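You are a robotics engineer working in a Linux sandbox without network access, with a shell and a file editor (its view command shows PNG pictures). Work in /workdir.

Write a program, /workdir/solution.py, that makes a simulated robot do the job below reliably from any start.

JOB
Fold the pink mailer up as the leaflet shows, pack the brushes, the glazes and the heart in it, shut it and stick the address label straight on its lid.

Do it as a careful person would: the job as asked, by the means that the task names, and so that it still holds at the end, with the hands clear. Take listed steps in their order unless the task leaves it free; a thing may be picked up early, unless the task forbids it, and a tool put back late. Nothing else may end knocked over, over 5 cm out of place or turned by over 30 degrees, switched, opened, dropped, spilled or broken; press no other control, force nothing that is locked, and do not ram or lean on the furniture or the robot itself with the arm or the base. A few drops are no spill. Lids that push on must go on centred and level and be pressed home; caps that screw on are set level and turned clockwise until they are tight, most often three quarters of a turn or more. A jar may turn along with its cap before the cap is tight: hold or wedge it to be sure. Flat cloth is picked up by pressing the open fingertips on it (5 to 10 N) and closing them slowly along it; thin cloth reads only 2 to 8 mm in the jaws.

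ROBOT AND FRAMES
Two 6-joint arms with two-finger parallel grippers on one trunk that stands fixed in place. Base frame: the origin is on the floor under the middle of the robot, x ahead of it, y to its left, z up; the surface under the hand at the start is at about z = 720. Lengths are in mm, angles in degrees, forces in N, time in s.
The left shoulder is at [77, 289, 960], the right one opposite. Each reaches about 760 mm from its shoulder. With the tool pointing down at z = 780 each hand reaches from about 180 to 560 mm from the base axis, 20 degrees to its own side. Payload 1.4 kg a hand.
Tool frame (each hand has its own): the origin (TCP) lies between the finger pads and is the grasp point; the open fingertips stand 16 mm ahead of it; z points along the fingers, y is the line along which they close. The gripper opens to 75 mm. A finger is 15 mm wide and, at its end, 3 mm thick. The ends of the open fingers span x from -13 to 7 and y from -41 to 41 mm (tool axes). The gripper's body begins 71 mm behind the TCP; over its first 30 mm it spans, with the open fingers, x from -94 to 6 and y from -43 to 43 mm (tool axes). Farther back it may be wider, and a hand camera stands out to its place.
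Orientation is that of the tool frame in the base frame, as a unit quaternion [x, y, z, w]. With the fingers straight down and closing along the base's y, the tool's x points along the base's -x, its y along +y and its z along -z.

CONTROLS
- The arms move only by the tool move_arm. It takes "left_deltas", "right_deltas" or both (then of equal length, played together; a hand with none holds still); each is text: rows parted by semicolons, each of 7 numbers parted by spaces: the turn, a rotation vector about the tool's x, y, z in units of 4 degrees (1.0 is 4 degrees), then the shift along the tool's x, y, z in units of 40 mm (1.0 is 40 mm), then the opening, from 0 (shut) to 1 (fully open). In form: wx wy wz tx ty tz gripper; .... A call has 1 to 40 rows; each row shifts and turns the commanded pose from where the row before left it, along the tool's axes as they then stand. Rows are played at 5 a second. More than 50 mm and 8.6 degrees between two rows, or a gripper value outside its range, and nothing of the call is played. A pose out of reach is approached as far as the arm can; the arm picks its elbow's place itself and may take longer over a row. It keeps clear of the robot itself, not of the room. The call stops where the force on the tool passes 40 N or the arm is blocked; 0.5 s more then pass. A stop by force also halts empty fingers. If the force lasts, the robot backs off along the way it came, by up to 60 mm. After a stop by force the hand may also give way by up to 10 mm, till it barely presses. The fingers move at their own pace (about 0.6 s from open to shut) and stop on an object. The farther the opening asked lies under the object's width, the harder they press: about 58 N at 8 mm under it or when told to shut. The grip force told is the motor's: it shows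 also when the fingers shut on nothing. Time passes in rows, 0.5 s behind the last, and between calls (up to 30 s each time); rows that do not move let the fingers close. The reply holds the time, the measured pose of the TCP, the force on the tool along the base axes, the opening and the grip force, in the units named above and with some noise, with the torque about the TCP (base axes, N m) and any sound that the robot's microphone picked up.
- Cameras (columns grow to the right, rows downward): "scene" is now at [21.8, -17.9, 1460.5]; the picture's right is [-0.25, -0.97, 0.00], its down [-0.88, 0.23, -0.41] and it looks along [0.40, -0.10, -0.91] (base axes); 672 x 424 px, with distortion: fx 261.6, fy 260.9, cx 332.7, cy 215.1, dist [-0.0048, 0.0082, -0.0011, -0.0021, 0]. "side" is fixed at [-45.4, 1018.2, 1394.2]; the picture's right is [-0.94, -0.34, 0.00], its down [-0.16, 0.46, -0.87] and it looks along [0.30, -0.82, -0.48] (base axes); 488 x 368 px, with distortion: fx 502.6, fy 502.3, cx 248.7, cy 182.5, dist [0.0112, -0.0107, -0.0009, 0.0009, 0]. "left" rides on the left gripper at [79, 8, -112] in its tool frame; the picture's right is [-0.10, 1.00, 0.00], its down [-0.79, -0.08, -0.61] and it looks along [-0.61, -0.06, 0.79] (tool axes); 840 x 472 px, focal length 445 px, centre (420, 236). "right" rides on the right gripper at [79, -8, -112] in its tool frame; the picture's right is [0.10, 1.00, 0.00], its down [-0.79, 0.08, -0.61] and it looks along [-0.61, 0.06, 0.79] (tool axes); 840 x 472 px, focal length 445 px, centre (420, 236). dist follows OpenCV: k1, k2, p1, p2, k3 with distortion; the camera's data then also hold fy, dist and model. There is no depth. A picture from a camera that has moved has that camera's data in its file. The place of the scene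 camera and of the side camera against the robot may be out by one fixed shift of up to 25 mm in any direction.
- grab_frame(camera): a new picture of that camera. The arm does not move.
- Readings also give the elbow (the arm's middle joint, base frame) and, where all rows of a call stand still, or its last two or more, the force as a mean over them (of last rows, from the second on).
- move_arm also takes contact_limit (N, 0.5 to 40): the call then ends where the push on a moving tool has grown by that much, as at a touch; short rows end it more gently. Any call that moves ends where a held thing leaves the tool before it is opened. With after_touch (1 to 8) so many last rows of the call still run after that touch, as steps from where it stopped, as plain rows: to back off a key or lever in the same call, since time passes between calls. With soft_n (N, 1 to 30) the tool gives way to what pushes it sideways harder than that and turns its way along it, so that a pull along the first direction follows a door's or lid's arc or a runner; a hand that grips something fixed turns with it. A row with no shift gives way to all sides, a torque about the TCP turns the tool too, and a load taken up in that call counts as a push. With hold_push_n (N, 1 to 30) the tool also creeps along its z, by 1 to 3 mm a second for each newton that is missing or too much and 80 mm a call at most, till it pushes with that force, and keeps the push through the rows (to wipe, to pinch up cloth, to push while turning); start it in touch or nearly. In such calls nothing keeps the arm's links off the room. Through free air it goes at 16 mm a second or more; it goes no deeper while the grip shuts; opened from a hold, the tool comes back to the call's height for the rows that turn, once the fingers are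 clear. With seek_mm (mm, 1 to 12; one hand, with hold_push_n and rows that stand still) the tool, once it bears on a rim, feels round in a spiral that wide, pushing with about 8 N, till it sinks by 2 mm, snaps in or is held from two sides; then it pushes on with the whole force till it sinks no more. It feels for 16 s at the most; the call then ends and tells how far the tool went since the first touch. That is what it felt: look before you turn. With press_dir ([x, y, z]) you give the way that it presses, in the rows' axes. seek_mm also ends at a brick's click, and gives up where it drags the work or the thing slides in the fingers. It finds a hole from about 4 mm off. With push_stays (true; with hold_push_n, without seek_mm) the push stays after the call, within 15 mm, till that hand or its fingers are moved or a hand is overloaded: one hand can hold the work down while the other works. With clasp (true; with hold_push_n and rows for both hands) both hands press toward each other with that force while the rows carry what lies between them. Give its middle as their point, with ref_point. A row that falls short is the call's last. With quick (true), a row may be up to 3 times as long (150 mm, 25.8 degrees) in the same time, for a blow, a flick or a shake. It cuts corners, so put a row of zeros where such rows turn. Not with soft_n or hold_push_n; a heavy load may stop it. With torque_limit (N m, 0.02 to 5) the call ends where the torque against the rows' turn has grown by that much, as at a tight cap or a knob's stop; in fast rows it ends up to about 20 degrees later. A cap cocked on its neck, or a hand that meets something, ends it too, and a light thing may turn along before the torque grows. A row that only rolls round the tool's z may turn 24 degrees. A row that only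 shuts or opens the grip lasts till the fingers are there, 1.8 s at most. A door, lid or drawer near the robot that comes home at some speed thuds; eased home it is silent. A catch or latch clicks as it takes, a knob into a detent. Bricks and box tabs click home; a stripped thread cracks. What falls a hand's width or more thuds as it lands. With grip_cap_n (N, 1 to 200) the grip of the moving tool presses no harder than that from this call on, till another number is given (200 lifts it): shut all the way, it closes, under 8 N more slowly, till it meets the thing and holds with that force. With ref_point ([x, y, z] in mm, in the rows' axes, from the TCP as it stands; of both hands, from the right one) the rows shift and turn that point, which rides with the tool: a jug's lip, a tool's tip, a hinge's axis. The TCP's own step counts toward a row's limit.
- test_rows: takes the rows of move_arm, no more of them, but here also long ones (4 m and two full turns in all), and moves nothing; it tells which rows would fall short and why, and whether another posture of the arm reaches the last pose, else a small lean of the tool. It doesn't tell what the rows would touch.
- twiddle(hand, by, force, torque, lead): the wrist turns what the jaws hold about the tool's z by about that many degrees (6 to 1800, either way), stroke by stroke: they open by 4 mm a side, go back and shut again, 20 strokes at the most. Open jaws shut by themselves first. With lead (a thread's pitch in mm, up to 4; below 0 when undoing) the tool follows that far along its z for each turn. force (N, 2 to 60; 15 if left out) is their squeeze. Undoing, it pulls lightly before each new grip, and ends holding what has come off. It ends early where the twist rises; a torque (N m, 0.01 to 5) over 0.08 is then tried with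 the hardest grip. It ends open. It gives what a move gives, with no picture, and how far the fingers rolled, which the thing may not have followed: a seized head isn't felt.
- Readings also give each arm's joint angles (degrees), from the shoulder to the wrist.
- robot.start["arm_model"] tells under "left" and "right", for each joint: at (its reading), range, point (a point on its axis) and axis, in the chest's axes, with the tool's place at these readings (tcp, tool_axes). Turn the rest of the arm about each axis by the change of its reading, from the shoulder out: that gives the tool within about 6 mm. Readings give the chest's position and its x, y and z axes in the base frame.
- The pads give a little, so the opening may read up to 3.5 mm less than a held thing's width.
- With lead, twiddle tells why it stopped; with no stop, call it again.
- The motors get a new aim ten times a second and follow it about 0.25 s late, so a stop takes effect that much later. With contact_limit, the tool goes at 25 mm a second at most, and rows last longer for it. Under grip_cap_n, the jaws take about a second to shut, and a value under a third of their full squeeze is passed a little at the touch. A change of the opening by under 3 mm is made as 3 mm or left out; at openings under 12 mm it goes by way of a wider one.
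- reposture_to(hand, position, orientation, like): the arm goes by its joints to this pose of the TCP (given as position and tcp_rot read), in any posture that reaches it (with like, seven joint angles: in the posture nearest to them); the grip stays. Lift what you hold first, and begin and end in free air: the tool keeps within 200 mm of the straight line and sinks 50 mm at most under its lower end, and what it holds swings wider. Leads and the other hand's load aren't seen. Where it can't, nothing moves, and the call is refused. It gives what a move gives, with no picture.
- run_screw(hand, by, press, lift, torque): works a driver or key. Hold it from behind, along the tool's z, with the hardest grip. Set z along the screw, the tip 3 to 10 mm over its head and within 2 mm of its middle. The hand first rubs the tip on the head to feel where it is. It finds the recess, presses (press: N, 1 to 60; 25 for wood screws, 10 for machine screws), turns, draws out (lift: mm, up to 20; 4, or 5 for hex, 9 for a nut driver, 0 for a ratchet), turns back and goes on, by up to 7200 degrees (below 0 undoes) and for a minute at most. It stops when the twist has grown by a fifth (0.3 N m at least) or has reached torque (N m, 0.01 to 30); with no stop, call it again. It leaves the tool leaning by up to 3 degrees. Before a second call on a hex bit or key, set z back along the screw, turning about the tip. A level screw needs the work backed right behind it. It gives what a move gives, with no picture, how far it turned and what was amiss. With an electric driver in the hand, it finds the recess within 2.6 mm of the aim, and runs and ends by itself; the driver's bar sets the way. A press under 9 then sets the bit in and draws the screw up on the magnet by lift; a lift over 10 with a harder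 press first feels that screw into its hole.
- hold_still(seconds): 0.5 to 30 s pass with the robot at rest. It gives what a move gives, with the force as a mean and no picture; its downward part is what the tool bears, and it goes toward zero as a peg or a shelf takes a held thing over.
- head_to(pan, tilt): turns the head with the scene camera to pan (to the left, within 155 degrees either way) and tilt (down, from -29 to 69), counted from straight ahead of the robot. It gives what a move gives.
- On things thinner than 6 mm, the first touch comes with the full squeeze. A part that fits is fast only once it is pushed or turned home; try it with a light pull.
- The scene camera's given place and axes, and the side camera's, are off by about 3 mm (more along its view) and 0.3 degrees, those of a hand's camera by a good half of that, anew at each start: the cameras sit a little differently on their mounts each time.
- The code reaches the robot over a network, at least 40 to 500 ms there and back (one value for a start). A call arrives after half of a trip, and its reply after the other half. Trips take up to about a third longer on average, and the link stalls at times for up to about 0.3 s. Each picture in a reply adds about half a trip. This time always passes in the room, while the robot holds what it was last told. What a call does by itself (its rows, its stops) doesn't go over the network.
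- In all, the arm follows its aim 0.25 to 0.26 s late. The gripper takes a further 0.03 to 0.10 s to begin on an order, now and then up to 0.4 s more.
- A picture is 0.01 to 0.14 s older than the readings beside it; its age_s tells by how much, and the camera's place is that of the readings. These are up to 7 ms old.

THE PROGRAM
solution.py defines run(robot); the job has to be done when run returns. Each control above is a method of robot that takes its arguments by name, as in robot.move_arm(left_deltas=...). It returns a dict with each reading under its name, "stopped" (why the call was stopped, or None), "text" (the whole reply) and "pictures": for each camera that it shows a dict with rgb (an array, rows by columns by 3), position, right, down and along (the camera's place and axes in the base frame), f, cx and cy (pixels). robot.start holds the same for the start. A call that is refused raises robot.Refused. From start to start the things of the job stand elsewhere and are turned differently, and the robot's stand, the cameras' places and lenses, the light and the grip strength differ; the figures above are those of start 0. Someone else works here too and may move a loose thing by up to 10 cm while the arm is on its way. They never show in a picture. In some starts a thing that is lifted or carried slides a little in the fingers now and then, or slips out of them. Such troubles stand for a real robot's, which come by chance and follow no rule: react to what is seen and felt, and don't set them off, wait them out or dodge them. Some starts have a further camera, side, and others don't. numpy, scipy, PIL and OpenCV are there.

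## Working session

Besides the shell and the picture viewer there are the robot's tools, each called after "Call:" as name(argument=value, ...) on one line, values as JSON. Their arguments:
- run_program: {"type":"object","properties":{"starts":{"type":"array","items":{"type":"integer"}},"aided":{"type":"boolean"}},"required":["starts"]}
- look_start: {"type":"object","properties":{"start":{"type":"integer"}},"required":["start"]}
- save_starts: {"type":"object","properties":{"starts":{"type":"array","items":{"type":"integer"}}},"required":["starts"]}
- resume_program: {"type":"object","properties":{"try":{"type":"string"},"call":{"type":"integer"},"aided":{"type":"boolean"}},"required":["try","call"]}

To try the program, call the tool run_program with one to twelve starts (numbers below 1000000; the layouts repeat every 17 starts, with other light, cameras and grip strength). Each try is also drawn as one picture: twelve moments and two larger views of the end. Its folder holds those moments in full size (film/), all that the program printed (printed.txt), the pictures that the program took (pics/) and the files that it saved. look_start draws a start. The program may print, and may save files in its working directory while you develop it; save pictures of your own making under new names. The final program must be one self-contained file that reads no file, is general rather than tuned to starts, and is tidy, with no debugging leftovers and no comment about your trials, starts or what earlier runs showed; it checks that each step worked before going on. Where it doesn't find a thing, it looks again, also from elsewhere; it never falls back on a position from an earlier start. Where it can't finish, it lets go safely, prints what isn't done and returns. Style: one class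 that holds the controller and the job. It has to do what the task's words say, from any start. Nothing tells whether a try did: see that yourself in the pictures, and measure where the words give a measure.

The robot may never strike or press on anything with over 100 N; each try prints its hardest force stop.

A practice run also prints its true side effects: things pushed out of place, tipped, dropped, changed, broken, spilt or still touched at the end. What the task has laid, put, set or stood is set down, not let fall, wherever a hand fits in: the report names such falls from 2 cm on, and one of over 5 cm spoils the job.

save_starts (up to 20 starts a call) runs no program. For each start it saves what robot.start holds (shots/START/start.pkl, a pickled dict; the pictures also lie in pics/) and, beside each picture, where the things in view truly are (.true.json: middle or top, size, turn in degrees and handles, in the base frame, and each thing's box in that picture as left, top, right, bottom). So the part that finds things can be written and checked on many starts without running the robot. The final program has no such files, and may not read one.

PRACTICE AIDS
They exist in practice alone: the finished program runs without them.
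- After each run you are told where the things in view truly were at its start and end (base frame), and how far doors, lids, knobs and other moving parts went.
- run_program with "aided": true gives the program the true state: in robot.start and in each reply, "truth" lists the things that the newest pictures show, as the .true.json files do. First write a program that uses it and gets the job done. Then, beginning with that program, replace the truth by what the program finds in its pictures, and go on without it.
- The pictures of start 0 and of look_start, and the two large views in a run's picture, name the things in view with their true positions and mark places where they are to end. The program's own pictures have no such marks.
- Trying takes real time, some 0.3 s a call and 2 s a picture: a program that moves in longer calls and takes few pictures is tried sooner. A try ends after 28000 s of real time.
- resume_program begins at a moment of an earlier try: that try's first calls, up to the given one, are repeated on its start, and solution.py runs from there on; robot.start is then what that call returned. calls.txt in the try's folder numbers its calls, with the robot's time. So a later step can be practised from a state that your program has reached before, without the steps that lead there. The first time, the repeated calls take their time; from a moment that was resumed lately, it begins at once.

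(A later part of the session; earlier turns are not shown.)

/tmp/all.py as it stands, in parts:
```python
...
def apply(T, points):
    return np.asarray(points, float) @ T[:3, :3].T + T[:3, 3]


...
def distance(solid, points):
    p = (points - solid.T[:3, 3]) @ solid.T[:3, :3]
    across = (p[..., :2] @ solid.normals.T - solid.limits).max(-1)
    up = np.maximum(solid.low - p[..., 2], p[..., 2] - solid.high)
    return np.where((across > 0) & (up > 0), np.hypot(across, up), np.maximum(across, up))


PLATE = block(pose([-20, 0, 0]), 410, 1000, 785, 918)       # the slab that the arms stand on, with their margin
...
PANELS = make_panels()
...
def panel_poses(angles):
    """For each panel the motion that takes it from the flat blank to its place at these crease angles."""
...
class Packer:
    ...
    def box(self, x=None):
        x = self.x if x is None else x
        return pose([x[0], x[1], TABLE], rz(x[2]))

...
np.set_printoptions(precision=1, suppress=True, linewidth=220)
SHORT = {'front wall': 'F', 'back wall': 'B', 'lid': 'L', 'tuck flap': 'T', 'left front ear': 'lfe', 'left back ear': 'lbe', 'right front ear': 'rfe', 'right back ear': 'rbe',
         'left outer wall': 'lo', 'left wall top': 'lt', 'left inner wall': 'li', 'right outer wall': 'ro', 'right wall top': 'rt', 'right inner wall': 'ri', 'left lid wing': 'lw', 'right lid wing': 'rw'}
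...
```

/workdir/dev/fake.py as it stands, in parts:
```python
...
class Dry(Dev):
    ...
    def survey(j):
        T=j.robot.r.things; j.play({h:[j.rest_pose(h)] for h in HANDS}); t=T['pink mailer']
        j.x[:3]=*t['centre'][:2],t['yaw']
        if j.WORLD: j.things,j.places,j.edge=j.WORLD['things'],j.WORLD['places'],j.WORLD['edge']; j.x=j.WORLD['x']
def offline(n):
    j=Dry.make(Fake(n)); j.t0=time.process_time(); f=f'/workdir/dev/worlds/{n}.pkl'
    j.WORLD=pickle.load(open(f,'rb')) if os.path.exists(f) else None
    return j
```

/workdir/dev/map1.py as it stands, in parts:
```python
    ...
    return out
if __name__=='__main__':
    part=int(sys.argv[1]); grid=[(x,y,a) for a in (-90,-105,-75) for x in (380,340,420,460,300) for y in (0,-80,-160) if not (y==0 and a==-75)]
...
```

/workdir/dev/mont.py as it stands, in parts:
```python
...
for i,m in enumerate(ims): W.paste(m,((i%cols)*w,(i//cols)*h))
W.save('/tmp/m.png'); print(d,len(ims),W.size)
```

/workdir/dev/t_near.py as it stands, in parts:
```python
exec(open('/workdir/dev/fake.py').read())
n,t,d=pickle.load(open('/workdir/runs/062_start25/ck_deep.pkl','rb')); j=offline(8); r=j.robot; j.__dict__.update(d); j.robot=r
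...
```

```bash
cd /workdir/dev && for n in 0 1 3 4; do echo == $n; grep -B9 -m1 "TROUBLE" /tmp/dry$n.txt | cut -c1-200; done; echo; grep -B4 -m1 TROUBLE /tmp/dry5.txt | cut -c1-200;  grep STEP /tmp/dry6.txt | tail -1
```

```text
== 0
  rehearsed ear left [ 371.5 -151.1  -47.7] -9.00 False
    why pinch_path left [-135.5 -104.2  105.3    0.    -2.3    2.4] room -4.14 0: lim-29 [ 69  82  13 101  94  22] c-4.1 plate; 1: lim-15 [69 86 13 97 94 22] c-2.8 plate; 2: lim-12 [ 70  86  13  95  9
  rehearsed ear left [ 345.6 -176.9  -52.1] -9.00 False
    why pinch_path left [-135.3 -104.1  107.6    0.1   -7.7    3.5] room -3.35 0: lim-20 [ 67  82  13 103  91  31] c-3.3 plate; 1: lim-4 [67 76 36 87 91 31] c-2.7 plate; 2: lim-2 [ 69  74  38  85  96 
  rehearsed ear left [ 337.6 -133.9  -46.5] -9.00 False
    why pinch_path left [-135.4 -103.5   98.9    0.3  -13.4    7.4] room -3.44 0: lim-27 [66 80 13 94 91 36] c-0.4 plate; 1: lim-17 [66 85 13 90 91 36] c-3.3 plate; 2: lim-21 [ 68  85  13  90  94 -11]
  rehearsed ear left [ 371.9 -195.1  -45.2] -9.00 False
    why pinch_path left [-135.4 -104.2   98.4    0.3   -1.3    7. ] room -4.17 0: lim-33 [70 80 13 94 92 20] c-3.8 plate; 1: lim-22 [70 85 13 90 92 19] c-3.1 plate; 2: lim-19 [ 70  85  13  90  95 -16]
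  rehearsed ear left [ 348.4 -220.3  -53.1] -9.00 False
  TROUBLE bending the front ear by 80 degrees there is no place on the table that leaves room for the hands until_done:2150 perform:1178
== 1
  rehearsed lid left [ 444.8 -123.4  -87. ] -9.00 False
    why pack_plan left [36.9 -1.3 -0.1 -0.2] room 0.27 3: c0.3 front
STEP packing the heart t747 cpu 109 [ 410.5 -148.7  -94.6]
    why shut_lid left [45. 35.] room -0.23 0: lim3 [ 34  61  28  64  63 -55]; 1: lim-2 [ 38  75  13  64  64 -52]
  rehearsed lid left [ 410.5 -148.7  -94.6] -9.00 False
  rehearsed lid right [ 410.5 -148.7  -94.6] 1.57 False
STEP bending the lid by 80 degrees t819 cpu 115 [ 410.5 -148.7  -94.6]
    why label_plan left [136.4  35.7  -5.5] room 0.08 0: lim1 [38 81 20 61 56 86] c0.6 arm; 1: lim2 [38 81 26 54 56 86] c0.1 left top
  rehearsed lid right [ 410.5 -148.7  -94.6] -9.00 False
  TROUBLE laying the label there is no place on the table that leaves room for the hands until_done:2150 perform:1178
== 3
  rehearsed lid left [408.7 -34.5 -80.2] -9.00 False
    why pack_plan left [-17.7  -2.9   0.2   0.1] room -0.14 1: c-0.1 plate; 2: lim-1 [ 45  74  26  92 102 -35]; 3: c-0.1 right top
  rehearsed lid left [411.   30.3 -82.8] -9.00 False
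    why pack_plan left [-31.6  25.    0.3  -0. ] room -0.87 2: lim-7 [ 34  31 119  -9  81 127]; 3: lim-7 [ 34  47 119 -25  81 127] c-0.8 left inner
  rehearsed lid left [438.  -32.5 -82.7] -9.00 False
    why pack_plan left [-17.8   0.8   0.2  -0.4] room -0.20 1: c-0.1 plate; 2: lim-1 [ 34  35  99  35  74 122]; 3: lim-1 [ 34  47 102  20  74 122] c-0.2 left wing
  rehearsed lid left [387.1 -20.7 -93.6] -9.00 False
    why pack_plan left [-17.7   0.2   0.3   0.2] room -0.10 1: c-0.1 plate; 2: c0.6 right wing; 3: c-0.1 right top
  rehearsed lid left [404.9  67.3 -92.4] -9.00 False
  TROUBLE packing the brushes there is no place on the table that leaves room for the hands until_done:2150 perform:1178
== 4
  rehearsed ear right [ 353.5   14.8 -133.8] -9.00 False
    why pinch_path right [ 135.3 -101.6  105.6    0.1  -37.9   19.4] room -2.97 0: lim-22 [ 58  12 135  23  84 142] c-3.0 plate; 1: lim-23 [ 59  22 136  12  84 143] c-2.9 plate; 2: lim-24 [ 53  21 139
  rehearsed ear right [ 344.9   76.2 -125.8] -9.00 False
    why pinch_path right [ 135.1 -104.    67.6   -0.     3.6   -3. ] room -4.35 0: c-4.1 plate; 1: c-3.1 plate; 2: c-1.8 plate; 3: c-3.2 plate; 4: c-3.9 plate; 5: lim3 [  75   30  128   15  114 -109] 
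  rehearsed ear right [ 326.7   30.2 -126.9] -9.00 False
    why pinch_path right [ 135.3 -100.3   86.5    0.1  -33.    20. ] room -2.64 0: lim-20 [ 57  25 113  50  84 141] c-1.7 plate; 1: lim-21 [ 58  30 118  40  84 141] c-2.6 plate; 2: lim-19 [ 59  26 123
  rehearsed ear right [ 323.4   87.2 -115.7] -9.00 False
    why pinch_path right [ 135.5 -103.6   70.9   -0.1    8.4   -8.4] room -4.17 0: c-4.1 plate; 1: c-2.9 plate; 2: c-2.3 plate; 3: c-3.3 plate; 4: c-4.0 plate; 5: lim4 [  72   25  135   14  111 -108] 
  rehearsed ear right [ 324.3  -15.1 -130.1] -9.00 False
  TROUBLE bending the front ear by 80 degrees there is no place on the table that leaves room for the hands until_done:2150 perform:1178

  rehearsed lid left [406.5  66.  -92.8] -9.00 False
  rehearsed lid left [427.4 -73.5 -81.2] -9.00 False
  rehearsed lid left [450.9 -30.8 -90.3] -9.00 False
  rehearsed lid left [ 415.8 -121.2  -98.5] -9.00 False
  TROUBLE packing the heart the left arm cannot reach [696. 298. 780.] [['holding' '46']
STEP pressing the label on t905 cpu 93 [419.4 -19.7 -85.2]
```

```bash
cd /workdir/dev && sed -n 1,192p c5_fold.py
```

```text
    # ------------------------------------------------------------ folding

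    def crease(self, name, folds=None):
        """The true frame of a crease, as it is fixed in the parent panel."""
        return self.box() @ panel_poses({**self.angles(), **(folds or {})})[PANELS[name][0]] @ crease_frame(name)

    @staticmethod
    def straddle(grip, inset, roll, opening):
        """The pose with one fingertip on the card, `inset` inside a crease, and the other one out over the panel."""
        R = ry(grip.lean) @ DOWN @ rz(180 * (grip.flip > 0))
        lowest = min(apply(pose(R=R), [(7, 0, TIP), (-4, 0, TIP)]), key=lambda p: p[2])
        foot = [grip.along, -inset, CARD / 2 + 2.5 * np.sin(np.radians(roll))]
        return grip.frame @ pose(foot, rx(roll)) @ pose(np.array([0, opening / 2, 0]) - lowest, R)

    def pry_grip(self, hand, name):
        """Where along a crease, and how tilted, a hand can pry a panel up."""
        corners = apply(inverse(crease_frame(name)), [(*p, 0) for p in PANELS[name][3]])
        width = corners[:, 1].max()
        edge = corners[corners[:, 1] > width - 0.5, 0]
        ends = (edge.min() + 12, edge.max() - 12)
        if name == 'front':
            ends = (25, ends[1]) if hand == 'left' else (ends[0], -25)
        frame = self.crease(name)

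        def grip(along, lean, flip, roll):
            return SimpleNamespace(hand=hand, name=name, frame=frame, width=width, along=along, lean=lean, flip=flip, roll=roll)

        def plan(*values):
            g = grip(*values)
            poses = [self.straddle(g, 5, roll, 75) for roll in (0, g.roll / 2, g.roll)]
            return [pose([0, 0, 65]) @ poses[0], *poses]

        def merit(along, *_):
            return (apply(frame, [along, width + 8, 0])[0] - self.edge) / 8

        own = [name] + [child for child in CREASES if PANELS[child][0] == name]
        ranges = [(ends[0], np.mean(ends), ends[1]), (-40, 0, 40), (-1, 0, 1), (38 if name == 'front' else 32, 44, 44)]
        return grip(*self.choose(hand, plan, ranges, [dict(opening=75, touch='all', ignore=own)] * 4, merit))

    def finger(self, grip, which):
        """Where the pinning (1) or the working (-1) fingertip is, in the frame of the crease."""
        y = which * (1 if grip.flip > 0 else -1) * self.arms[grip.hand].opening / 2
        return apply(inverse(grip.frame) @ self.tool(grip.hand), [1.5, y, TIP])

    def rock(self, grip, inset, rolls, gap, load=1.0, lift=0.0, **options):
        """Rolls the hand about the pinning fingertip. `load` is how far toward that finger the push bears."""
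        self.arms[grip.hand].bearing = np.array([1.5, (1 if grip.flip > 0 else -1) * gap / 2 * load, TIP])
        path = [pose([0, 0, lift]) @ self.straddle(grip, inset, roll, gap) for roll in np.linspace(*rolls, 5)[1:]]
        self.move(grip.hand, *path, **options)

    def land(self, grip, inset, roll, gap):
        """Sets the pinning fingertip down lightly."""
        T = self.straddle(grip, inset, roll, gap)
        self.move(grip.hand, pose([0, 0, 5]) @ T, opening=gap, step=8, grip_cap_n=200)
        self.settle(grip.hand, tries=2)
        self.move(grip.hand, T, step=3)
        self.rock(grip, inset, (roll, roll), gap, 0, push=[0, 0, -4])

    def tip_up(self, grip, roll):
        """Rolls the hand, so that the working finger takes the edge along by friction. Returns whether it did."""
        arm = self.arms[grip.hand]
        gap, inset = arm.opening, -self.finger(grip, 1)[1]
        for further, pace in ((2, 0.35), (22, 2), (grip.roll, 4)):
            self.rock(grip, inset, (roll, further), gap, swing=pace)
            roll, held = further, arm.opening > gap - 3 - 0.3 * further
            self.say('rolled', grip.hand)
            if not held:
                break
        else:
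            self.take(self.robot.hold_still(seconds=1.5))
        self.rock(grip, inset, (roll, roll), 75, opening=75, push=[0, 0, 0])
        self.rock(grip, inset, (roll, 2), 75, lift=7)
        self.say('back', grip.hand)
        return held

    def pry(self, grip):
        """Lifts a panel that lies flat; the working finger feels its way to the edge first."""
        gap = min(grip.width + 10, 75)
        inset = gap - grip.width - 5
        self.land(grip, inset, -2.5, gap)
        self.rock(grip, inset + 9, (-2.5, -2.5), gap, 0, push=-2.5 * grip.frame[:3, 1] - [0, 0, 4])
        self.rock(grip, -self.finger(grip, 1)[1], (-2.5, -2.5), gap, 0.4, push=[0, 0, -16])
        self.move(grip.hand, opening=0, grip_cap_n=8)
        self.say('shut', grip.hand)
        grip.frame = grip.frame @ pose([0, self.finger(grip, -1)[1] - grip.width, 0])
        return self.tip_up(grip, -2.5)

    def heave(self, grip):
        """Closes the jaws on a slanting panel. Returns True if it slides up; if it sticks, it is tipped up further."""
        arm = self.arms[grip.hand]
        self.land(grip, 8, 0, 75)
        self.rock(grip, 8, (0, 0), 75, push=[0, 0, -16])
        self.rock(grip, 8, (0, 0), 54, opening=44, ramp=True, step=2, grip_cap_n=10)
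        self.move(grip.hand)
        self.say('heave', grip.hand)
        if arm.opening > 50:
            self.rock(grip, -self.finger(grip, 1)[1], (0, 0), arm.opening, opening=0, grip_cap_n=8)
            self.tip_up(grip, 0)
            return False
        self.rock(grip, 8, (0, 4), 10, opening=10, ramp=True, step=2, grip_cap_n=20)
        self.take(self.robot.hold_still(seconds=2))
        self.say('upright', grip.hand)
        self.rock(grip, 8, (4, 2), 75, opening=75, ramp=True, step=4, firm=False)
        self.rock(grip, 8, (2, 2), 75, lift=7, push=[0, 0, 0])
        return True

    def start_fold(self, grip, steep=False):
        """Breaks a crease with one hand, so that the panel stands off the table, a little or steeply."""
        hand, arm, angle = grip.hand, self.arms[grip.hand], self.angles()[grip.name]
        self.approach(hand, [pose([0, 0, 65]) @ self.straddle(grip, 5, 0, 75)], 75)
        grip.frame = self.crease(grip.name)
        if angle < 9:
            angle = 18 if any(self.pry(grip) for _ in range(3)) else 4
        if steep and angle > 9:
            angle = 48 if any(self.heave(grip) for _ in range(4)) else 25
        arm.bearing = np.array([1.5, 0, TIP])
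        self.move(hand, pose([0, 0, 60]) @ arm.goal, step=10, grip_cap_n=200)
        self.loosen(4, 1.5)
        self.expect({grip.name: angle}, 4)
        self.say('pried', hand)
        if angle < 9:
            raise Failed(f'the {grip.name} does not come off the table')

    def lift_inner_wall(self, hand):
        grip = self.pry_grip(hand, hand + ' inner')
        yield
        self.start_fold(grip)
        self.rest(hand)

    def raise_front(self, hand):
        grip = self.pry_grip(hand, 'front')
        yield
        self.start_fold(grip, steep=True)
        self.rest(hand)
        self.watch('front')

    def overfold_front(self, hand):
        """Takes the front wall deep between the jaws and bends it inward as far as it goes."""
        frame = self.crease('front')

        def plan(along, lean, flip):
            T = self.standing(ry(lean) @ DOWN @ rz(180 * (flip > 0)), np.array([along, 0, 9]))
            aside = pose([0, 33, 0]) @ T
            return [frame @ pose([0, 0, 60]) @ aside, frame @ aside, *[frame @ pose(R=rx(a)) @ T for a in (0, 24, 49, 24, -10)]]

        stages = [dict(opening=75)] + [dict(opening=75, touch='card')]
        stages += [dict(opening=CARD, touch='card', folds={'front': 90 + a}, ignore=['front']) for a in (0, 24, 49, 24, -10)]
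        path = plan(*self.choose(hand, plan, [(-65, -30 * SIDE[hand], 65), (-40, 0, 40), (-1, 0, 1)], stages))
        yield
        path = self.approach(hand, path, 75)
        self.move(hand, path[1], step=8)
        self.settle(hand, tries=2)
        self.move(hand, path[2], opening=8, ramp=True, step=3)
        self.move(hand, opening=0)
        self.say('pinched', hand)
        if not 0.6 < self.arms[hand].opening < 6:
            raise Failed('the fingers missed the front wall')
        self.move(hand, *path[3:5], push=[0, 0, -6], swing=3)
        self.take(self.robot.hold_still(seconds=4))
        self.say('over', hand)
        self.move(hand, *path[5:], push=[0, 0, 0])
        self.move(hand, opening=30, firm=False)
        self.move(hand, pose([0, 0, 70]) @ path[-1], step=10, firm=False)
        self.expect({'front': 77}, 4)
        self.rest(hand)
        self.watch('front')

    def floor_hold(self, hand, states, avoid, span, force=14, opening=60):
        """Plans how open fingers press the floor down, clear of the panels in these states and of the other hand."""
        def plan(x, y, heading, lean):
            T = self.standing(rz(heading) @ tilted(lean, 0, 0), apply(self.box(), [x, y, CARD]))
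            return [pose([0, 0, 30]) @ T] + [T] * len(states)

        s = SIDE[hand]
        ranges = [np.sort(np.multiply(span, s)), (-35, 0, 35), (-150, 50 * s, 150), (-45, 10, 55)]
        stages = [dict(opening=opening, folds=states[0])] + [dict(opening=opening, touch='all', folds=s) for s in states]
        path = plan(*self.choose(hand, plan, ranges, stages, avoid=avoid))
        return SimpleNamespace(hand=hand, path=path[:2], opening=opening, force=force)

    def wall_hold(self, hand, states, avoid):
        """Plans how shut fingertips hold the tray down on top of a side wall, out of the lid's way."""
        s = SIDE[hand]

        def plan(along, lean):
            T = self.box() @ pose([s * 95, along, 65.5], ry(s * lean) @ rz(90) @ DOWN) @ pose([-1.5, s * 1.5, -TIP])
            return [pose([0, 0, 30]) @ T] + [T] * len(states)

        stages = [dict(opening=0, touch='card')] + [dict(opening=0, touch='card', folds=s, ignore=WALL[hand]) for s in states]
        path = plan(*self.choose(hand, plan, [(-35, -10, 20), (28, 42, 58)], stages, avoid=avoid))
        return SimpleNamespace(hand=hand, path=path[:2], opening=0, force=11)
```

```bash
cd /workdir/dev && grep -E "STEP|dragged" /tmp/dry0.txt | cut -c1-120 | head -12; echo; grep -E "STEP" /tmp/dry4.txt | cut -c1-120 | head -8; cat > plot.py <<'E'
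exec(open('/workdir/dev/fake.py').read())
def draw(j,folds,place,title):
    im=np.full((560,900,3),255,np.uint8)
    def px(p): return np.int32(np.c_[450-p[:,1]*0.75,560-(p[:,0]-100)*0.75])
    X,Y=np.meshgrid(np.arange(560),np.arange(900),indexing='ij'); W=np.stack([100+(560-X)/0.75,(450-Y)/0.75],-1)
    for z,c in ((790,200),(725,150)):
        for n,s in {**j.things,'plate':PLATE}.items():
            im[distance(s,np.dstack([W,np.full(W.shape[:2],z)]))<0]=c
    cv2.line(im,*map(tuple,px(np.array([[j.edge,-600],[j.edge,600.]])).tolist()),(0,0,255))
    for n,T in panel_poses(folds).items():
        cv2.polylines(im,[px(apply(j.box(np.array(place,float))@T,[(*p,0) for p in PANELS[n][3]]))],True,(200,0,200))
    cv2.putText(im,title,(5,20),0,0.7,(0,0,0),2); return im
if __name__=='__main__':
    T=[]
    for a in sys.argv[1:]:
        n,*p=a.split(','); j=offline(int(n)); j.survey()
        T.append(draw(j,{'front':77,'left back ear':90,'right back ear':90} if p else {},[float(v) for v in p] or j.x[:3],a))
    T+=[T[0]*0]*(len(T)%2)
    cv2.imwrite('/tmp/m.png',cv2.resize(np.vstack([np.hstack(T[i:i+2]) for i in range(0,len(T),2)]),None,fx=0.7,fy=0.7,interpolation=cv2.INTER_AREA))
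E
```

```text
STEP bending the back ear by 80 degrees t56 cpu 8 [ 291.  -117.2 -118.5]
STEP bending the back ear by 80 degrees t129 cpu 27 [329.3 -92.7 -83.5]
STEP bending the front by 38 degrees t162 cpu 33 [ 342.7 -125.4  -59. ]
STEP bending the front by 66 degrees t209 cpu 43 [ 365.9 -184.4  -47.7]
STEP bending the front ear by 80 degrees t258 cpu 50 [ 365.9 -184.4  -47.7]
STEP bending the front ear by 80 degrees t262 cpu 84 [ 365.9 -184.4  -47.7]
STEP bending the front ear by 80 degrees t330 cpu 118 [ 322.9 -125.5  -79.9]
STEP bending the inner by 9 degrees t343 cpu 118 [ 322.9 -125.5  -79.9]
STEP bending the inner by 9 degrees t352 cpu 119 [ 322.9 -125.5  -79.9]
STEP roll t356 cpu 177 [ 322.9 -125.5  -79.9]
STEP roll t361 cpu 247 [ 322.9 -125.5  -79.9]

STEP bending the back ear by 80 degrees t57 cpu 9 [219.3  40.4 -92.7]
STEP bending the back ear by 80 degrees t107 cpu 17 [219.3  40.4 -92.7]
STEP bending the front by 38 degrees t145 cpu 25 [ 372.7  -26.8 -128.4]
STEP bending the front by 66 degrees t178 cpu 27 [ 372.7  -26.8 -128.4]
STEP bending the front ear by 80 degrees t226 cpu 33 [ 372.7  -26.8 -128.4]
STEP bending the front ear by 80 degrees t230 cpu 63 [ 372.7  -26.8 -128.4]
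STEP bending the front ear by 80 degrees t234 cpu 94 [ 372.7  -26.8 -128.4]
STEP bending the front ear by 80 degrees t239 cpu 127 [ 372.7  -26.8 -128.4]
```

```bash
cd /workdir/dev && python3 plot.py 0,323,-125,-80 4,373,-27,-128 1,410,-149,-95 3,408,-34,-85 >/dev/null
```

```text
(no output)
```

View /tmp/m.png

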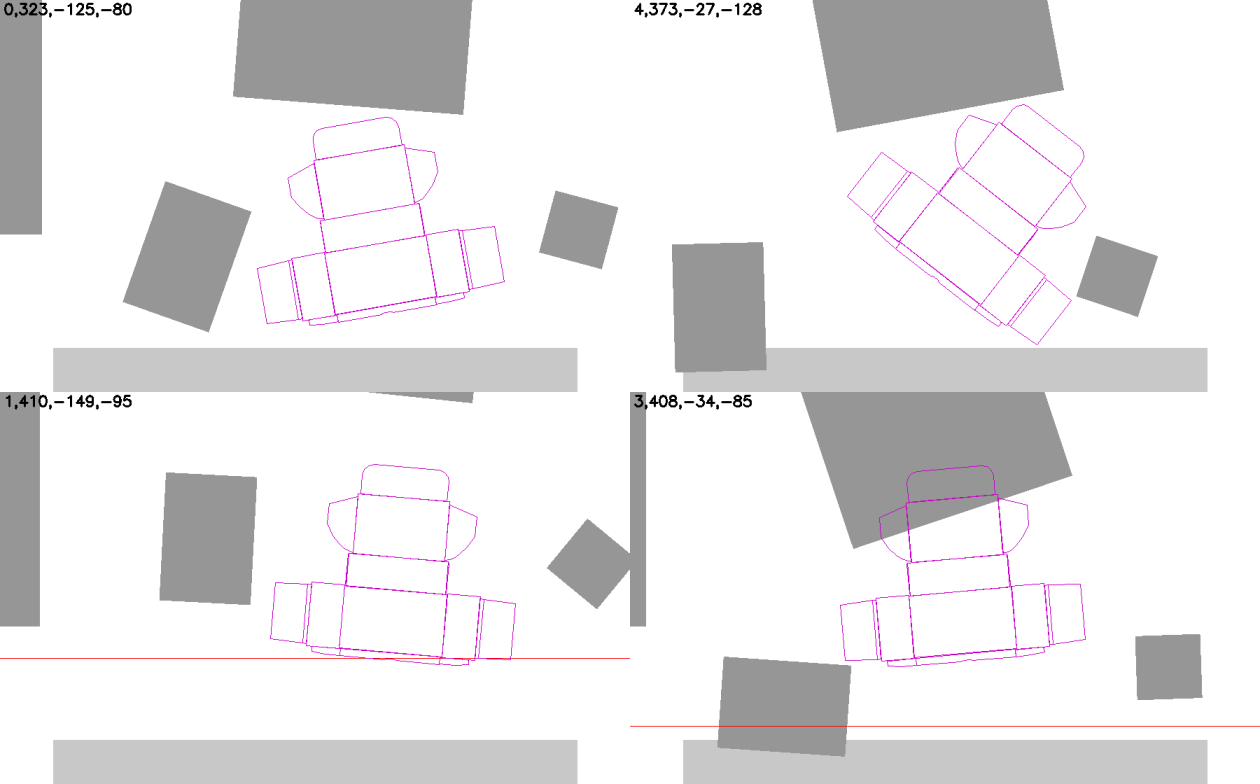

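```bash
cd /workdir/dev && sed -n '243,363p;398,513p' c5_fold.py
```

```text
        parts = np.interp(angles, (55, angles[-1]), (0, 1))

        def turns(twist, more, *tilts):
            return [tilted(*[1 - part, part] @ np.reshape(tilts, (2, 2)), twist + part * more) for part in parts]

        def plan(share, *values):
            poses = [self.touching(contact, share, R) for contact, R in zip(contacts, turns(*values))]
            near = pose(7 * contacts[0].out - contacts[0].way) @ poses[0]
            off = pose(-30 * contacts[-1].way) @ poses[-1]
            return [near @ pose([0, 0, -35]), near, *poses, off, off @ pose([0, 0, -35])]

        def merit(_, *values):
            return min([1 + (self.steepness(contact, R) - min(angle + lean, 50 + lean)) / 18
                        for contact, R, angle in zip(contacts, turns(*values), angles) if angle < 100], default=1)

        ranges = [(0, 0.5, 1), (-200, 30 * SIDE[hand], 200), (-90, 0, 90)]
        ranges += [(-65, v, 65) for x, y in liked for v in self.box()[:2, :2] @ [x, y]]
        stages = [dict(opening=0, touch='card', folds=c.state, ignore=[c.name]) for c in (*contacts[:1] * 2, *contacts, *contacts[-1:] * 2)]
        return plan(*self.choose(hand, plan, ranges, stages, merit))

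    def fold_back_ear(self, hand):
        """Pries a back ear up, and pushes it far over while the other hand holds the floor down."""
        s, name = SIDE[hand], hand + ' back ear'
        begun, stretch = self.angles()[name], [(s * 150, 76), (s * 150, 94)]
        grip = self.pry_grip(hand, name) if begun < 9 else None
        states = [{name: angle} for angle in (max(begun, 18), *[a for a in (35, 60, 90, 120, 145, 168) if a > begun + 8])]
        path = self.push_path(hand, [self.contact(name, state, stretch) for state in states], [(-35 * s, 0), (0, 0)], 12)
        holder = self.floor_hold(OTHER[hand], states[::2], self.occupied(hand, path, 0), (-20, 50, 70), 20)
        yield
        if grip:
            self.start_fold(grip)
        path = self.approach(hand, path, 0)
        self.hold(holder)
        self.move(hand, path[1], step=6)
        self.settle(hand, tries=1)
        self.say('near', hand)
        for state, T in zip(states, path[2:-2]):
            contact = self.contact(name, state, stretch)
            slope = np.degrees(np.arcsin(np.clip(-T[:3, 2] @ contact.out, -1, 1)))
            bite = 4.0 * np.clip((70 - slope) / 30, 0, 1) * (state[name] < 70)
            self.move(hand, T, push=contact.way * spring(name, state[name]) / 45 - bite * contact.out, step=8)
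            self.say('push %d' % state[name], hand)
        self.move(hand, push=contact.way * 8)
        self.take(self.robot.hold_still(seconds=2))
        self.say('pressed', hand)
        self.move(hand, *path[-2:], push=[0, 0, 0], step=8)
        self.expect({name: 97}, 4)
        self.rest(hand)
        self.let_go(holder.hand)
        self.watch(name)

    def pinch_path(self, hand, name, states, ignore=(), before=None):
        """The poses in which the fingers come down over a panel, take it by its faces and lead it through these states."""
        before = before or {}
        frames = [state.get('box', self.box()) @ panel_poses({**self.angles(), **state})[name] for state in (before, *states)]

        def plan(u, v, angle, flip, askew, tipped):
            pads = pose([u, v, CARD / 2], rz(angle) @ ry(90) @ rz(90 if flip > 0 else -90))
            tool = pose([2, 0, 10 - TIP])
            over = frames[0] @ pads @ nudge([0, 0, 0, tipped, 0, askew]) @ tool
            return [over @ pose([0, 0, -45]), over] + [frame @ pads @ tool for frame in frames[1:]]

        stages = [dict(opening=PINCH, folds=before)] * 2 + [
            dict(opening=CARD, touch='card', folds=state, ignore=[name, *ignore]) for state in states]
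        return plan(*self.choose(hand, plan, [*self.pads(hand, name), (-1, 0, 1), (-40, 0, 40), (-20, 0, 20)], stages))

    @staticmethod
    def pads(hand, name):
        """The ranges of place and direction, in the flat blank, in which the fingers can take a panel."""
        s = SIDE.get(name.split()[0], SIDE[hand])
        across, along, heading = {
            'back ear': ((133, 136, 139), (88, 96, 103), np.multiply((-30, 15, 70), s) + 90 + 90 * s),
            'front ear': ((130, 136, 140), (-108, -104, -100), (40, 90, 140)),
            'front': ((25, 45, 55), (-114, -110, -106), (50, 90, 130)),
            'flap': ((-20, 35, 58), (276, 282, 286), (-125, -90, -55))}[name.split(maxsplit=1)[-1]]
        return np.sort(np.multiply(across, s)), along, np.sort(heading)

    def pinch(self, hand, name, path):
        """Takes a panel between the fingers, from the first pose of a path on."""
        self.move(hand, path[1], step=8)
        self.move(hand, path[2], opening=10, ramp=True, step=4, swing=6)
        self.settle(hand, tries=1)
        self.move(hand, opening=0)
        self.say('pinched', hand)
        if not 0.6 < self.arms[hand].opening < 6:
            raise Failed(f'the fingers missed the {name}')

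    def unpinch(self, hand):
        self.move(hand, opening=24, push=[0, 0, 0], firm=False)
        self.move(hand, self.arms[hand].goal @ pose([0, 0, -45]), step=10, firm=False)

    def swing(self, hand, name, states, rests):
        """Bends a front ear or the flap far round by its faces, and back to about where it will rest."""
        path = self.pinch_path(hand, name, states, ['front'] * ('ear' in name))
        avoid, holder = self.occupied(hand, path, PINCH), None
        if name == 'flap':
            holder = self.wall_hold(OTHER[hand], states[::3], avoid)
        elif not self.carrier:
            holder = self.floor_hold(OTHER[hand], states[::2], avoid, (0, 90, 160))
        yield
        path = self.approach(hand, path, PINCH)
        if holder:
            self.hold(holder)
        self.pinch(hand, name, path)
        for state, T in zip(states[1:], path[3:]):
            self.move(hand, T, step=8, swing=6)
            self.say('swing %d' % state[name], hand)
            if state[name] == max(other[name] for other in states):
                self.take(self.robot.hold_still(seconds=4))
        self.unpinch(hand)
        self.expect(rests, 5)
        self.rest(hand)
        if holder:
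            self.let_go(holder.hand)
        self.watch(name)

    def fold_front_ear(self, hand):
        name, front = hand + ' front ear', self.angles()['front']
        angles = [a for a in (35, 70, 100, 130) if a > self.angles()[name] - 25]
        return self.swing(hand, name, [{name: a, 'front': max(front, 86)} for a in (*angles, 162, 125, 92)], {name: 90})

        self.watch()

    def raise_back(self, hand):
        """Raises the back wall by one of its ears, in two goes, and keeps hold of that ear.

        The wall stays a little short of upright, so that a side wall can pass in front of the lid's wing.
        """
        name, begun = hand + ' back ear', self.angles()['back']
        goes = [(begun, 64), (28, 88)] if begun < 22 else [(begun, 88)]
        paths = [self.pinch_path(hand, name, [{'back': a, name: 92} for a in np.linspace(*go, 5)], before={'back': go[0]})
                 for go in goes]
        holder = self.floor_hold(OTHER[hand], [{}, {'back': 45}, {'back': 90}],
                                 self.occupied(hand, [T for path in paths for T in path], PINCH), (110, 150, 165), 10)
        yield self.occupied(hand, paths[-1][-1:], CARD)
        for k, path in enumerate(paths):
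            path = self.approach(hand, path, PINCH)
            if k == 0:
                self.hold(holder)
            self.pinch(hand, name, path)
            self.move(hand, *path[3:], push=[0, 0, -2], step=6)
            self.say('raised', hand)
            if k < len(paths) - 1:
                self.move(hand, path[5], path[4], step=6)
                self.unpinch(hand)
                self.expect({'back': 26, name: 93}, 4)
        self.expect({'back': 84, name: 92}, 3)
        self.carrier, self.arms[hand].retreat = hand, path[5:2:-1]
        self.let_go(holder.hand)
        self.watch('back')

    def astride(self, hand, along, height, lean, flip=-1):
        """The pose with one finger on each side of a rolled side wall, leaning toward the front."""
        s = SIDE[hand]
        R = ry(s * lean) @ DOWN @ rz(180 * (s * flip < 0))
        return self.crease(hand + ' outer') @ pose([-s * along, -3.5, height], R) @ pose([-1.5, 0, -TIP])

    def roll_plan(self, hand, avoid):
        """One finger curls a side wall over its ears; the other one then backs the outer wall.

        A wall that is curled already is stood up by the backing finger. Returns poses, openings and pushes.
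        """
        outer, top, inner = WALL[hand][:3]
        frame, s, begun = self.crease(outer), SIDE[hand], [self.angles()[name] for name in (outer, top, inner)]
        curl, curled = np.maximum(CURL[:, :3], begun), sum(begun) > 115
        if curled:
            curl[:5, 0] = np.linspace(begun[0] - 4, 85, 5)
        states = [{outer: a, top: b, inner: c, 'back': 86} for a, b, c in curl]
        contacts = [self.contact(inner, state, [(229.3 * s, 50 * s), (229.3 * s, -50 * s)]) for state in states]
        spots = [apply(inverse(frame), c.ends.mean(0) - (61 - reach) * c.out) for c, reach in zip(contacts, CURL[:, 3])]
        pushes = [c.way * across - c.out * along for c, (across, along) in zip(contacts, CURL[:, 5:])]
        if curled:
            pushes[:5] = [-frame[:3, 1]] * 5

        def layout(first_along, lean, last_lean, roll, most):
            for k, (_, y, z) in enumerate(spots):
                wall = CARD / 2 + 38 / np.tan(np.radians(max(curl[k][0], 1)))
                tilt = min(most, np.degrees(np.arctan2(max(z - 42, 0), wall - y)))
                gap = min(75, (wall - y) / np.cos(np.radians(tilt)))
                if k < 5:
                    tilt = tilt if curled else np.interp(k, (0, 3), (roll, most))
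                    gap = 72 if curled else gap if k == 4 else CURL[k, 4]
                R = rx(-tilt) @ ry(s * np.interp(k, (0, 5), (lean, last_lean))) @ DOWN @ rz(180 * (s > 0))
                along, across = -s * np.interp(k, (0, 4), (first_along, 26)), rx(-tilt)[:, 1] * gap
                tip = pose([along, y, z], R) @ pose([-1.5, 0, -TIP])
                if curled and k < 5:
                    tip = pose(rx(curl[k][0]) @ [along, 40, -CARD / 2] - across, R) @ pose([-1.5, 0, -TIP])
                elif k < 3:
                    tip = inverse(frame) @ self.touching(contacts[k], 0.5 + along / 100, frame[:3, :3] @ R)
                yield frame @ pose(across / 2) @ tip, gap

        def plan(*values):
            poses = [T for T, _ in layout(*values)]
            near = pose(8 * (frame[:3, 1] if curled else contacts[0].out)) @ poses[0]
            return [near @ pose([0, 0, -35]), near, *poses, self.astride(hand, 28, 10, 47)]

        gaps = np.where(curled & (np.arange(9) < 5), 72, CURL[:, 4])
        stages = [dict(opening=gaps[k], touch='card', folds=states[k], ignore=WALL[hand]) for k in (0, 0, *range(9))]
        stages.append(dict(opening=13, touch='card', folds=states[-1], ignore=[*WALL[hand], 'front']))
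        ranges = [(-10, 20, 30), (-30, 10, 45), (15, 38, 48), (15, 45, 52), (50, 58, 62)]
        values = self.choose(hand, plan, ranges, stages, avoid=avoid)
        return plan(*values), [gap for _, gap in layout(*values)], pushes

    def roll(self, hand):
        """Rolls a side wall over its ears till its tabs click. That hand then takes over holding the mailer."""
        other, first = OTHER[hand], len(self.unrolled()) == 2
        raising = self.raise_back(other) if first else iter([None])
        path, gaps, pushes = self.roll_plan(hand, next(raising))
        holder = None if first or self.carrier else self.wall_hold(other, [{}], self.occupied(hand, path, 50))
        yield
        next(raising, None)
        path = self.approach(hand, path, gaps[0])
        if holder:
            self.hold(holder)
        self.move(hand, path[1], step=6)
        self.settle(hand, tries=1)
        for k, (T, gap, push) in enumerate(zip(path[2:], gaps, pushes)):
            self.move(hand, T, opening=gap * (k < 8), ramp=True, push=push, step=7, firm=False)
            self.say('roll %d' % k, hand)
            if k < 5 and np.linalg.norm(self.miss(hand)) > 20:
                break
            if first and k == 6:
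                crease = self.crease('back')
                self.move(other, crease @ pose(R=rx(8)) @ inverse(crease) @ self.arms[other].goal, step=3)
                self.say('upright', other)
        self.take(self.robot.hold_still(seconds=0.5))
        self.say('squeezed', hand)
        if not (4 < self.arms[hand].opening < 22 and self.seat(hand)):
            self.expect({hand + ' outer': 45, hand + ' top': 30, hand + ' inner': 65}, 10)
            raise Failed(f'the tabs of the {hand} wall do not click')
        self.expect({name: 90 for name in WALL[hand]}, 1.5)
        self.expect({'front': 87, 'back': 87}, 1.5)
        self.move(hand, opening=0, push=[0, 0, -12], firm=False)
        self.arms[other].retreat = []
        self.withdraw(other)
        self.carrier = hand
```

```bash
cd /workdir/dev && grep -B27 -m1 "TROUBLE walls" /tmp/dry0.txt | grep -A1 "why" | grep -v "^--" | cut -c1-175 | head -28; sed -n 533,561p c5_fold.py
```

```text
    why pinch_path right [135.3  97.8 229.7   0.2  20.8  -3.3] room 0.06 0: lim1 [12 60 57 83 86 37]; 1: c0.1 right wing; 2: c0.1 lid; 3: c0.1 lid; 4: c0.1 lid; 5: c0.1 lid; 6
  rehearsed first wall left [332.6 -98.5 -90.3] -9.00 False
    why pinch_path right [134.5  96.9 208.8   0.1  21.9 -15.3] room 0.37 0: lim6 [ 0 61 64 79 76 35]; 2: lim3 [ 6 70 57 81 82 16]; 6: c0.4 plate
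    why pinch_path right [134.3  94.5 242.    0.1   8.5 -11.7] room -0.30 0: lim-2 [ 1 64 60 86 75 25] c-0.1 lid; 1: c-0.2 right wing; 2: lim1 [ 7 68 62 83 80 16] c-0.3 table?
  rehearsed first wall left [ 328.3 -117.5 -100.7] -9.00 False
    why pinch_path left [-136.    94.7   -2.    -0.4   -6.5   10.3] room -0.46 0: lim3 [34 73 27 79 85 34]; 2: lim-4 [36 85 13 84 89 29]; 5: c0.3 left front ear; 6: c-0.4 plat
  rehearsed first wall right [329.9 -86.9 -97. ] -9.00 False
    why pinch_path left [-135.3   93.3   -4.    -0.1   20.2    1.8] room -0.30 5: c0.2 plate; 6: c-0.3 plate
  rehearsed first wall right [329.8 -78.4 -72.1] -9.00 False
    why pinch_path right [135.4  96.6 233.    0.1  11.8  -6.5] room -0.08 0: lim0 [ 4 61 58 84 85 21]; 1: c-0.1 lid; 2: c0.1 right wing; 3: c0.1 right wing; 4: c0.1 right wing
  rehearsed first wall left [ 327.1 -153.7  -89.9] -9.00 False
    why pinch_path right [134.8  96.8 211.    0.3  22.2 -14.2] room 0.08 0: lim1 [-6 63 60 83 79 30]; 2: lim2 [ 0 69 59 82 85 10]; 6: c0.1 plate
  rehearsed first wall left [ 323.5 -171.6 -102. ] -9.00 False
    why pinch_path left [-135.1   97.   -26.6   -0.4    0.2    9.4] room 0.25 0: lim2 [25 70 43 80 66 52]; 2: lim2 [28 76 41 80 68 52]; 6: c0.2 plate
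    why pinch_path left [-134.2   95.6  -31.8   -0.2  -11.3    2. ] room -0.44 5: c-0.4 plate; 6: c-0.4 plate
  rehearsed first wall right [ 343.5 -108.3  -63.1] -9.00 False
    why roll_plan left [21.8 -0.5 22.7 44.8 59.1] room -0.85 0: c-0.6 plate; 1: c-0.5 glazes; 2: c-0.5 glazes; 3: c-0.6 plate; 4: c-0.8 plate; 5: c-0.8 plate; 6: c-0.7 plate; 
  rehearsed first wall left [324.3 -82.6 -78.1] -9.00 False
    why pinch_path right [135.1  99.5 216.5   0.4  15.6 -16.6] room -0.09 0: lim-0 [-11  64  63  84  74  27]; 2: lim-0 [-4 71 60 84 81 14]; 6: c-0.1 plate
  rehearsed first wall left [ 322.5 -168.4 -110.3] -9.00 False
    why pinch_path left [-135.8   95.2   -3.6   -0.1    2.1    5.7] room 0.10 6: c0.1 plate
    why pinch_path left [-135.5   95.6  -31.5   -0.2    2.3    2.8] room -0.41 5: c-0.4 plate; 6: c-0.4 plate
  rehearsed first wall right [326.1 -82.6 -84. ] -9.00 False
    why roll_plan left [ 22.9 -11.8  16.1  45.2  58.9] room -0.86 0: c-0.2 plate; 1: c-0.2 glazes; 2: c-0.3 board; 3: c-0.5 plate; 4: c-0.9 plate; 5: c-0.9 plate; 6: c-0.6 pla
  rehearsed first wall left [ 327.4 -132.8  -73. ] -9.00 False
    why pinch_path left [-135.1   95.7  -30.3   -0.2   -3.8   -1.7] room 0.02 5: c0.2 plate; 6: lim4 [ 67  62  70  69 143 116] c0.0 table?
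  rehearsed first wall right [ 356.8 -122.6  -54.1] -9.00 False
    def seat(self, hand):
        """Slides down over a rolled wall and presses its ridge with the body of the hand, till the tabs click.

        The tops of the ears lock under the ridge by friction, so the hand works them down by swaying from side to side.
        """
        arm, after = self.arms[hand], 5
        self.move(hand, opening=15, firm=False)
        self.move(hand, self.astride(hand, 26, 22, 45), push=[0, 0, -6], step=4, swing=2, firm=False)
        self.say('mid', hand)
        self.move(hand, self.astride(hand, 28, 10, 47), step=3, firm=False)
        self.say('deep', hand)
        arm.bearing, clicks = np.array([6, 0, -55.0]), self.clicks
        self.move(hand, push=[0, 0, -14], firm=False)
        self.say('pressed', hand)
        for stroke in range(40):
            if stroke % 8 == 0 and self.clicks == clicks:
                down = arm.push[2] - np.clip(22 + stroke / 5 - arm.force[2], -5, 7)
                self.move(hand, opening=13, push=[0, 0, down], firm=False)
                self.move(hand, opening=0, grip_cap_n=200, firm=False)
                self.say('knead', hand)
            sway = self.box()[:3, 0] * 10 * (-1) ** stroke
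            self.move(hand, push=sway + [0, 0, min(arm.push[2], -10)], grip_cap_n=10, firm=False)
            self.say('sway', hand)
            after -= self.clicks > clicks
            if after == 0:
                break
        self.move(hand, opening=13, push=arm.push * [0, 0, 1], grip_cap_n=200, firm=False)
        self.say('seated', hand)
        return self.clicks > clicks
```

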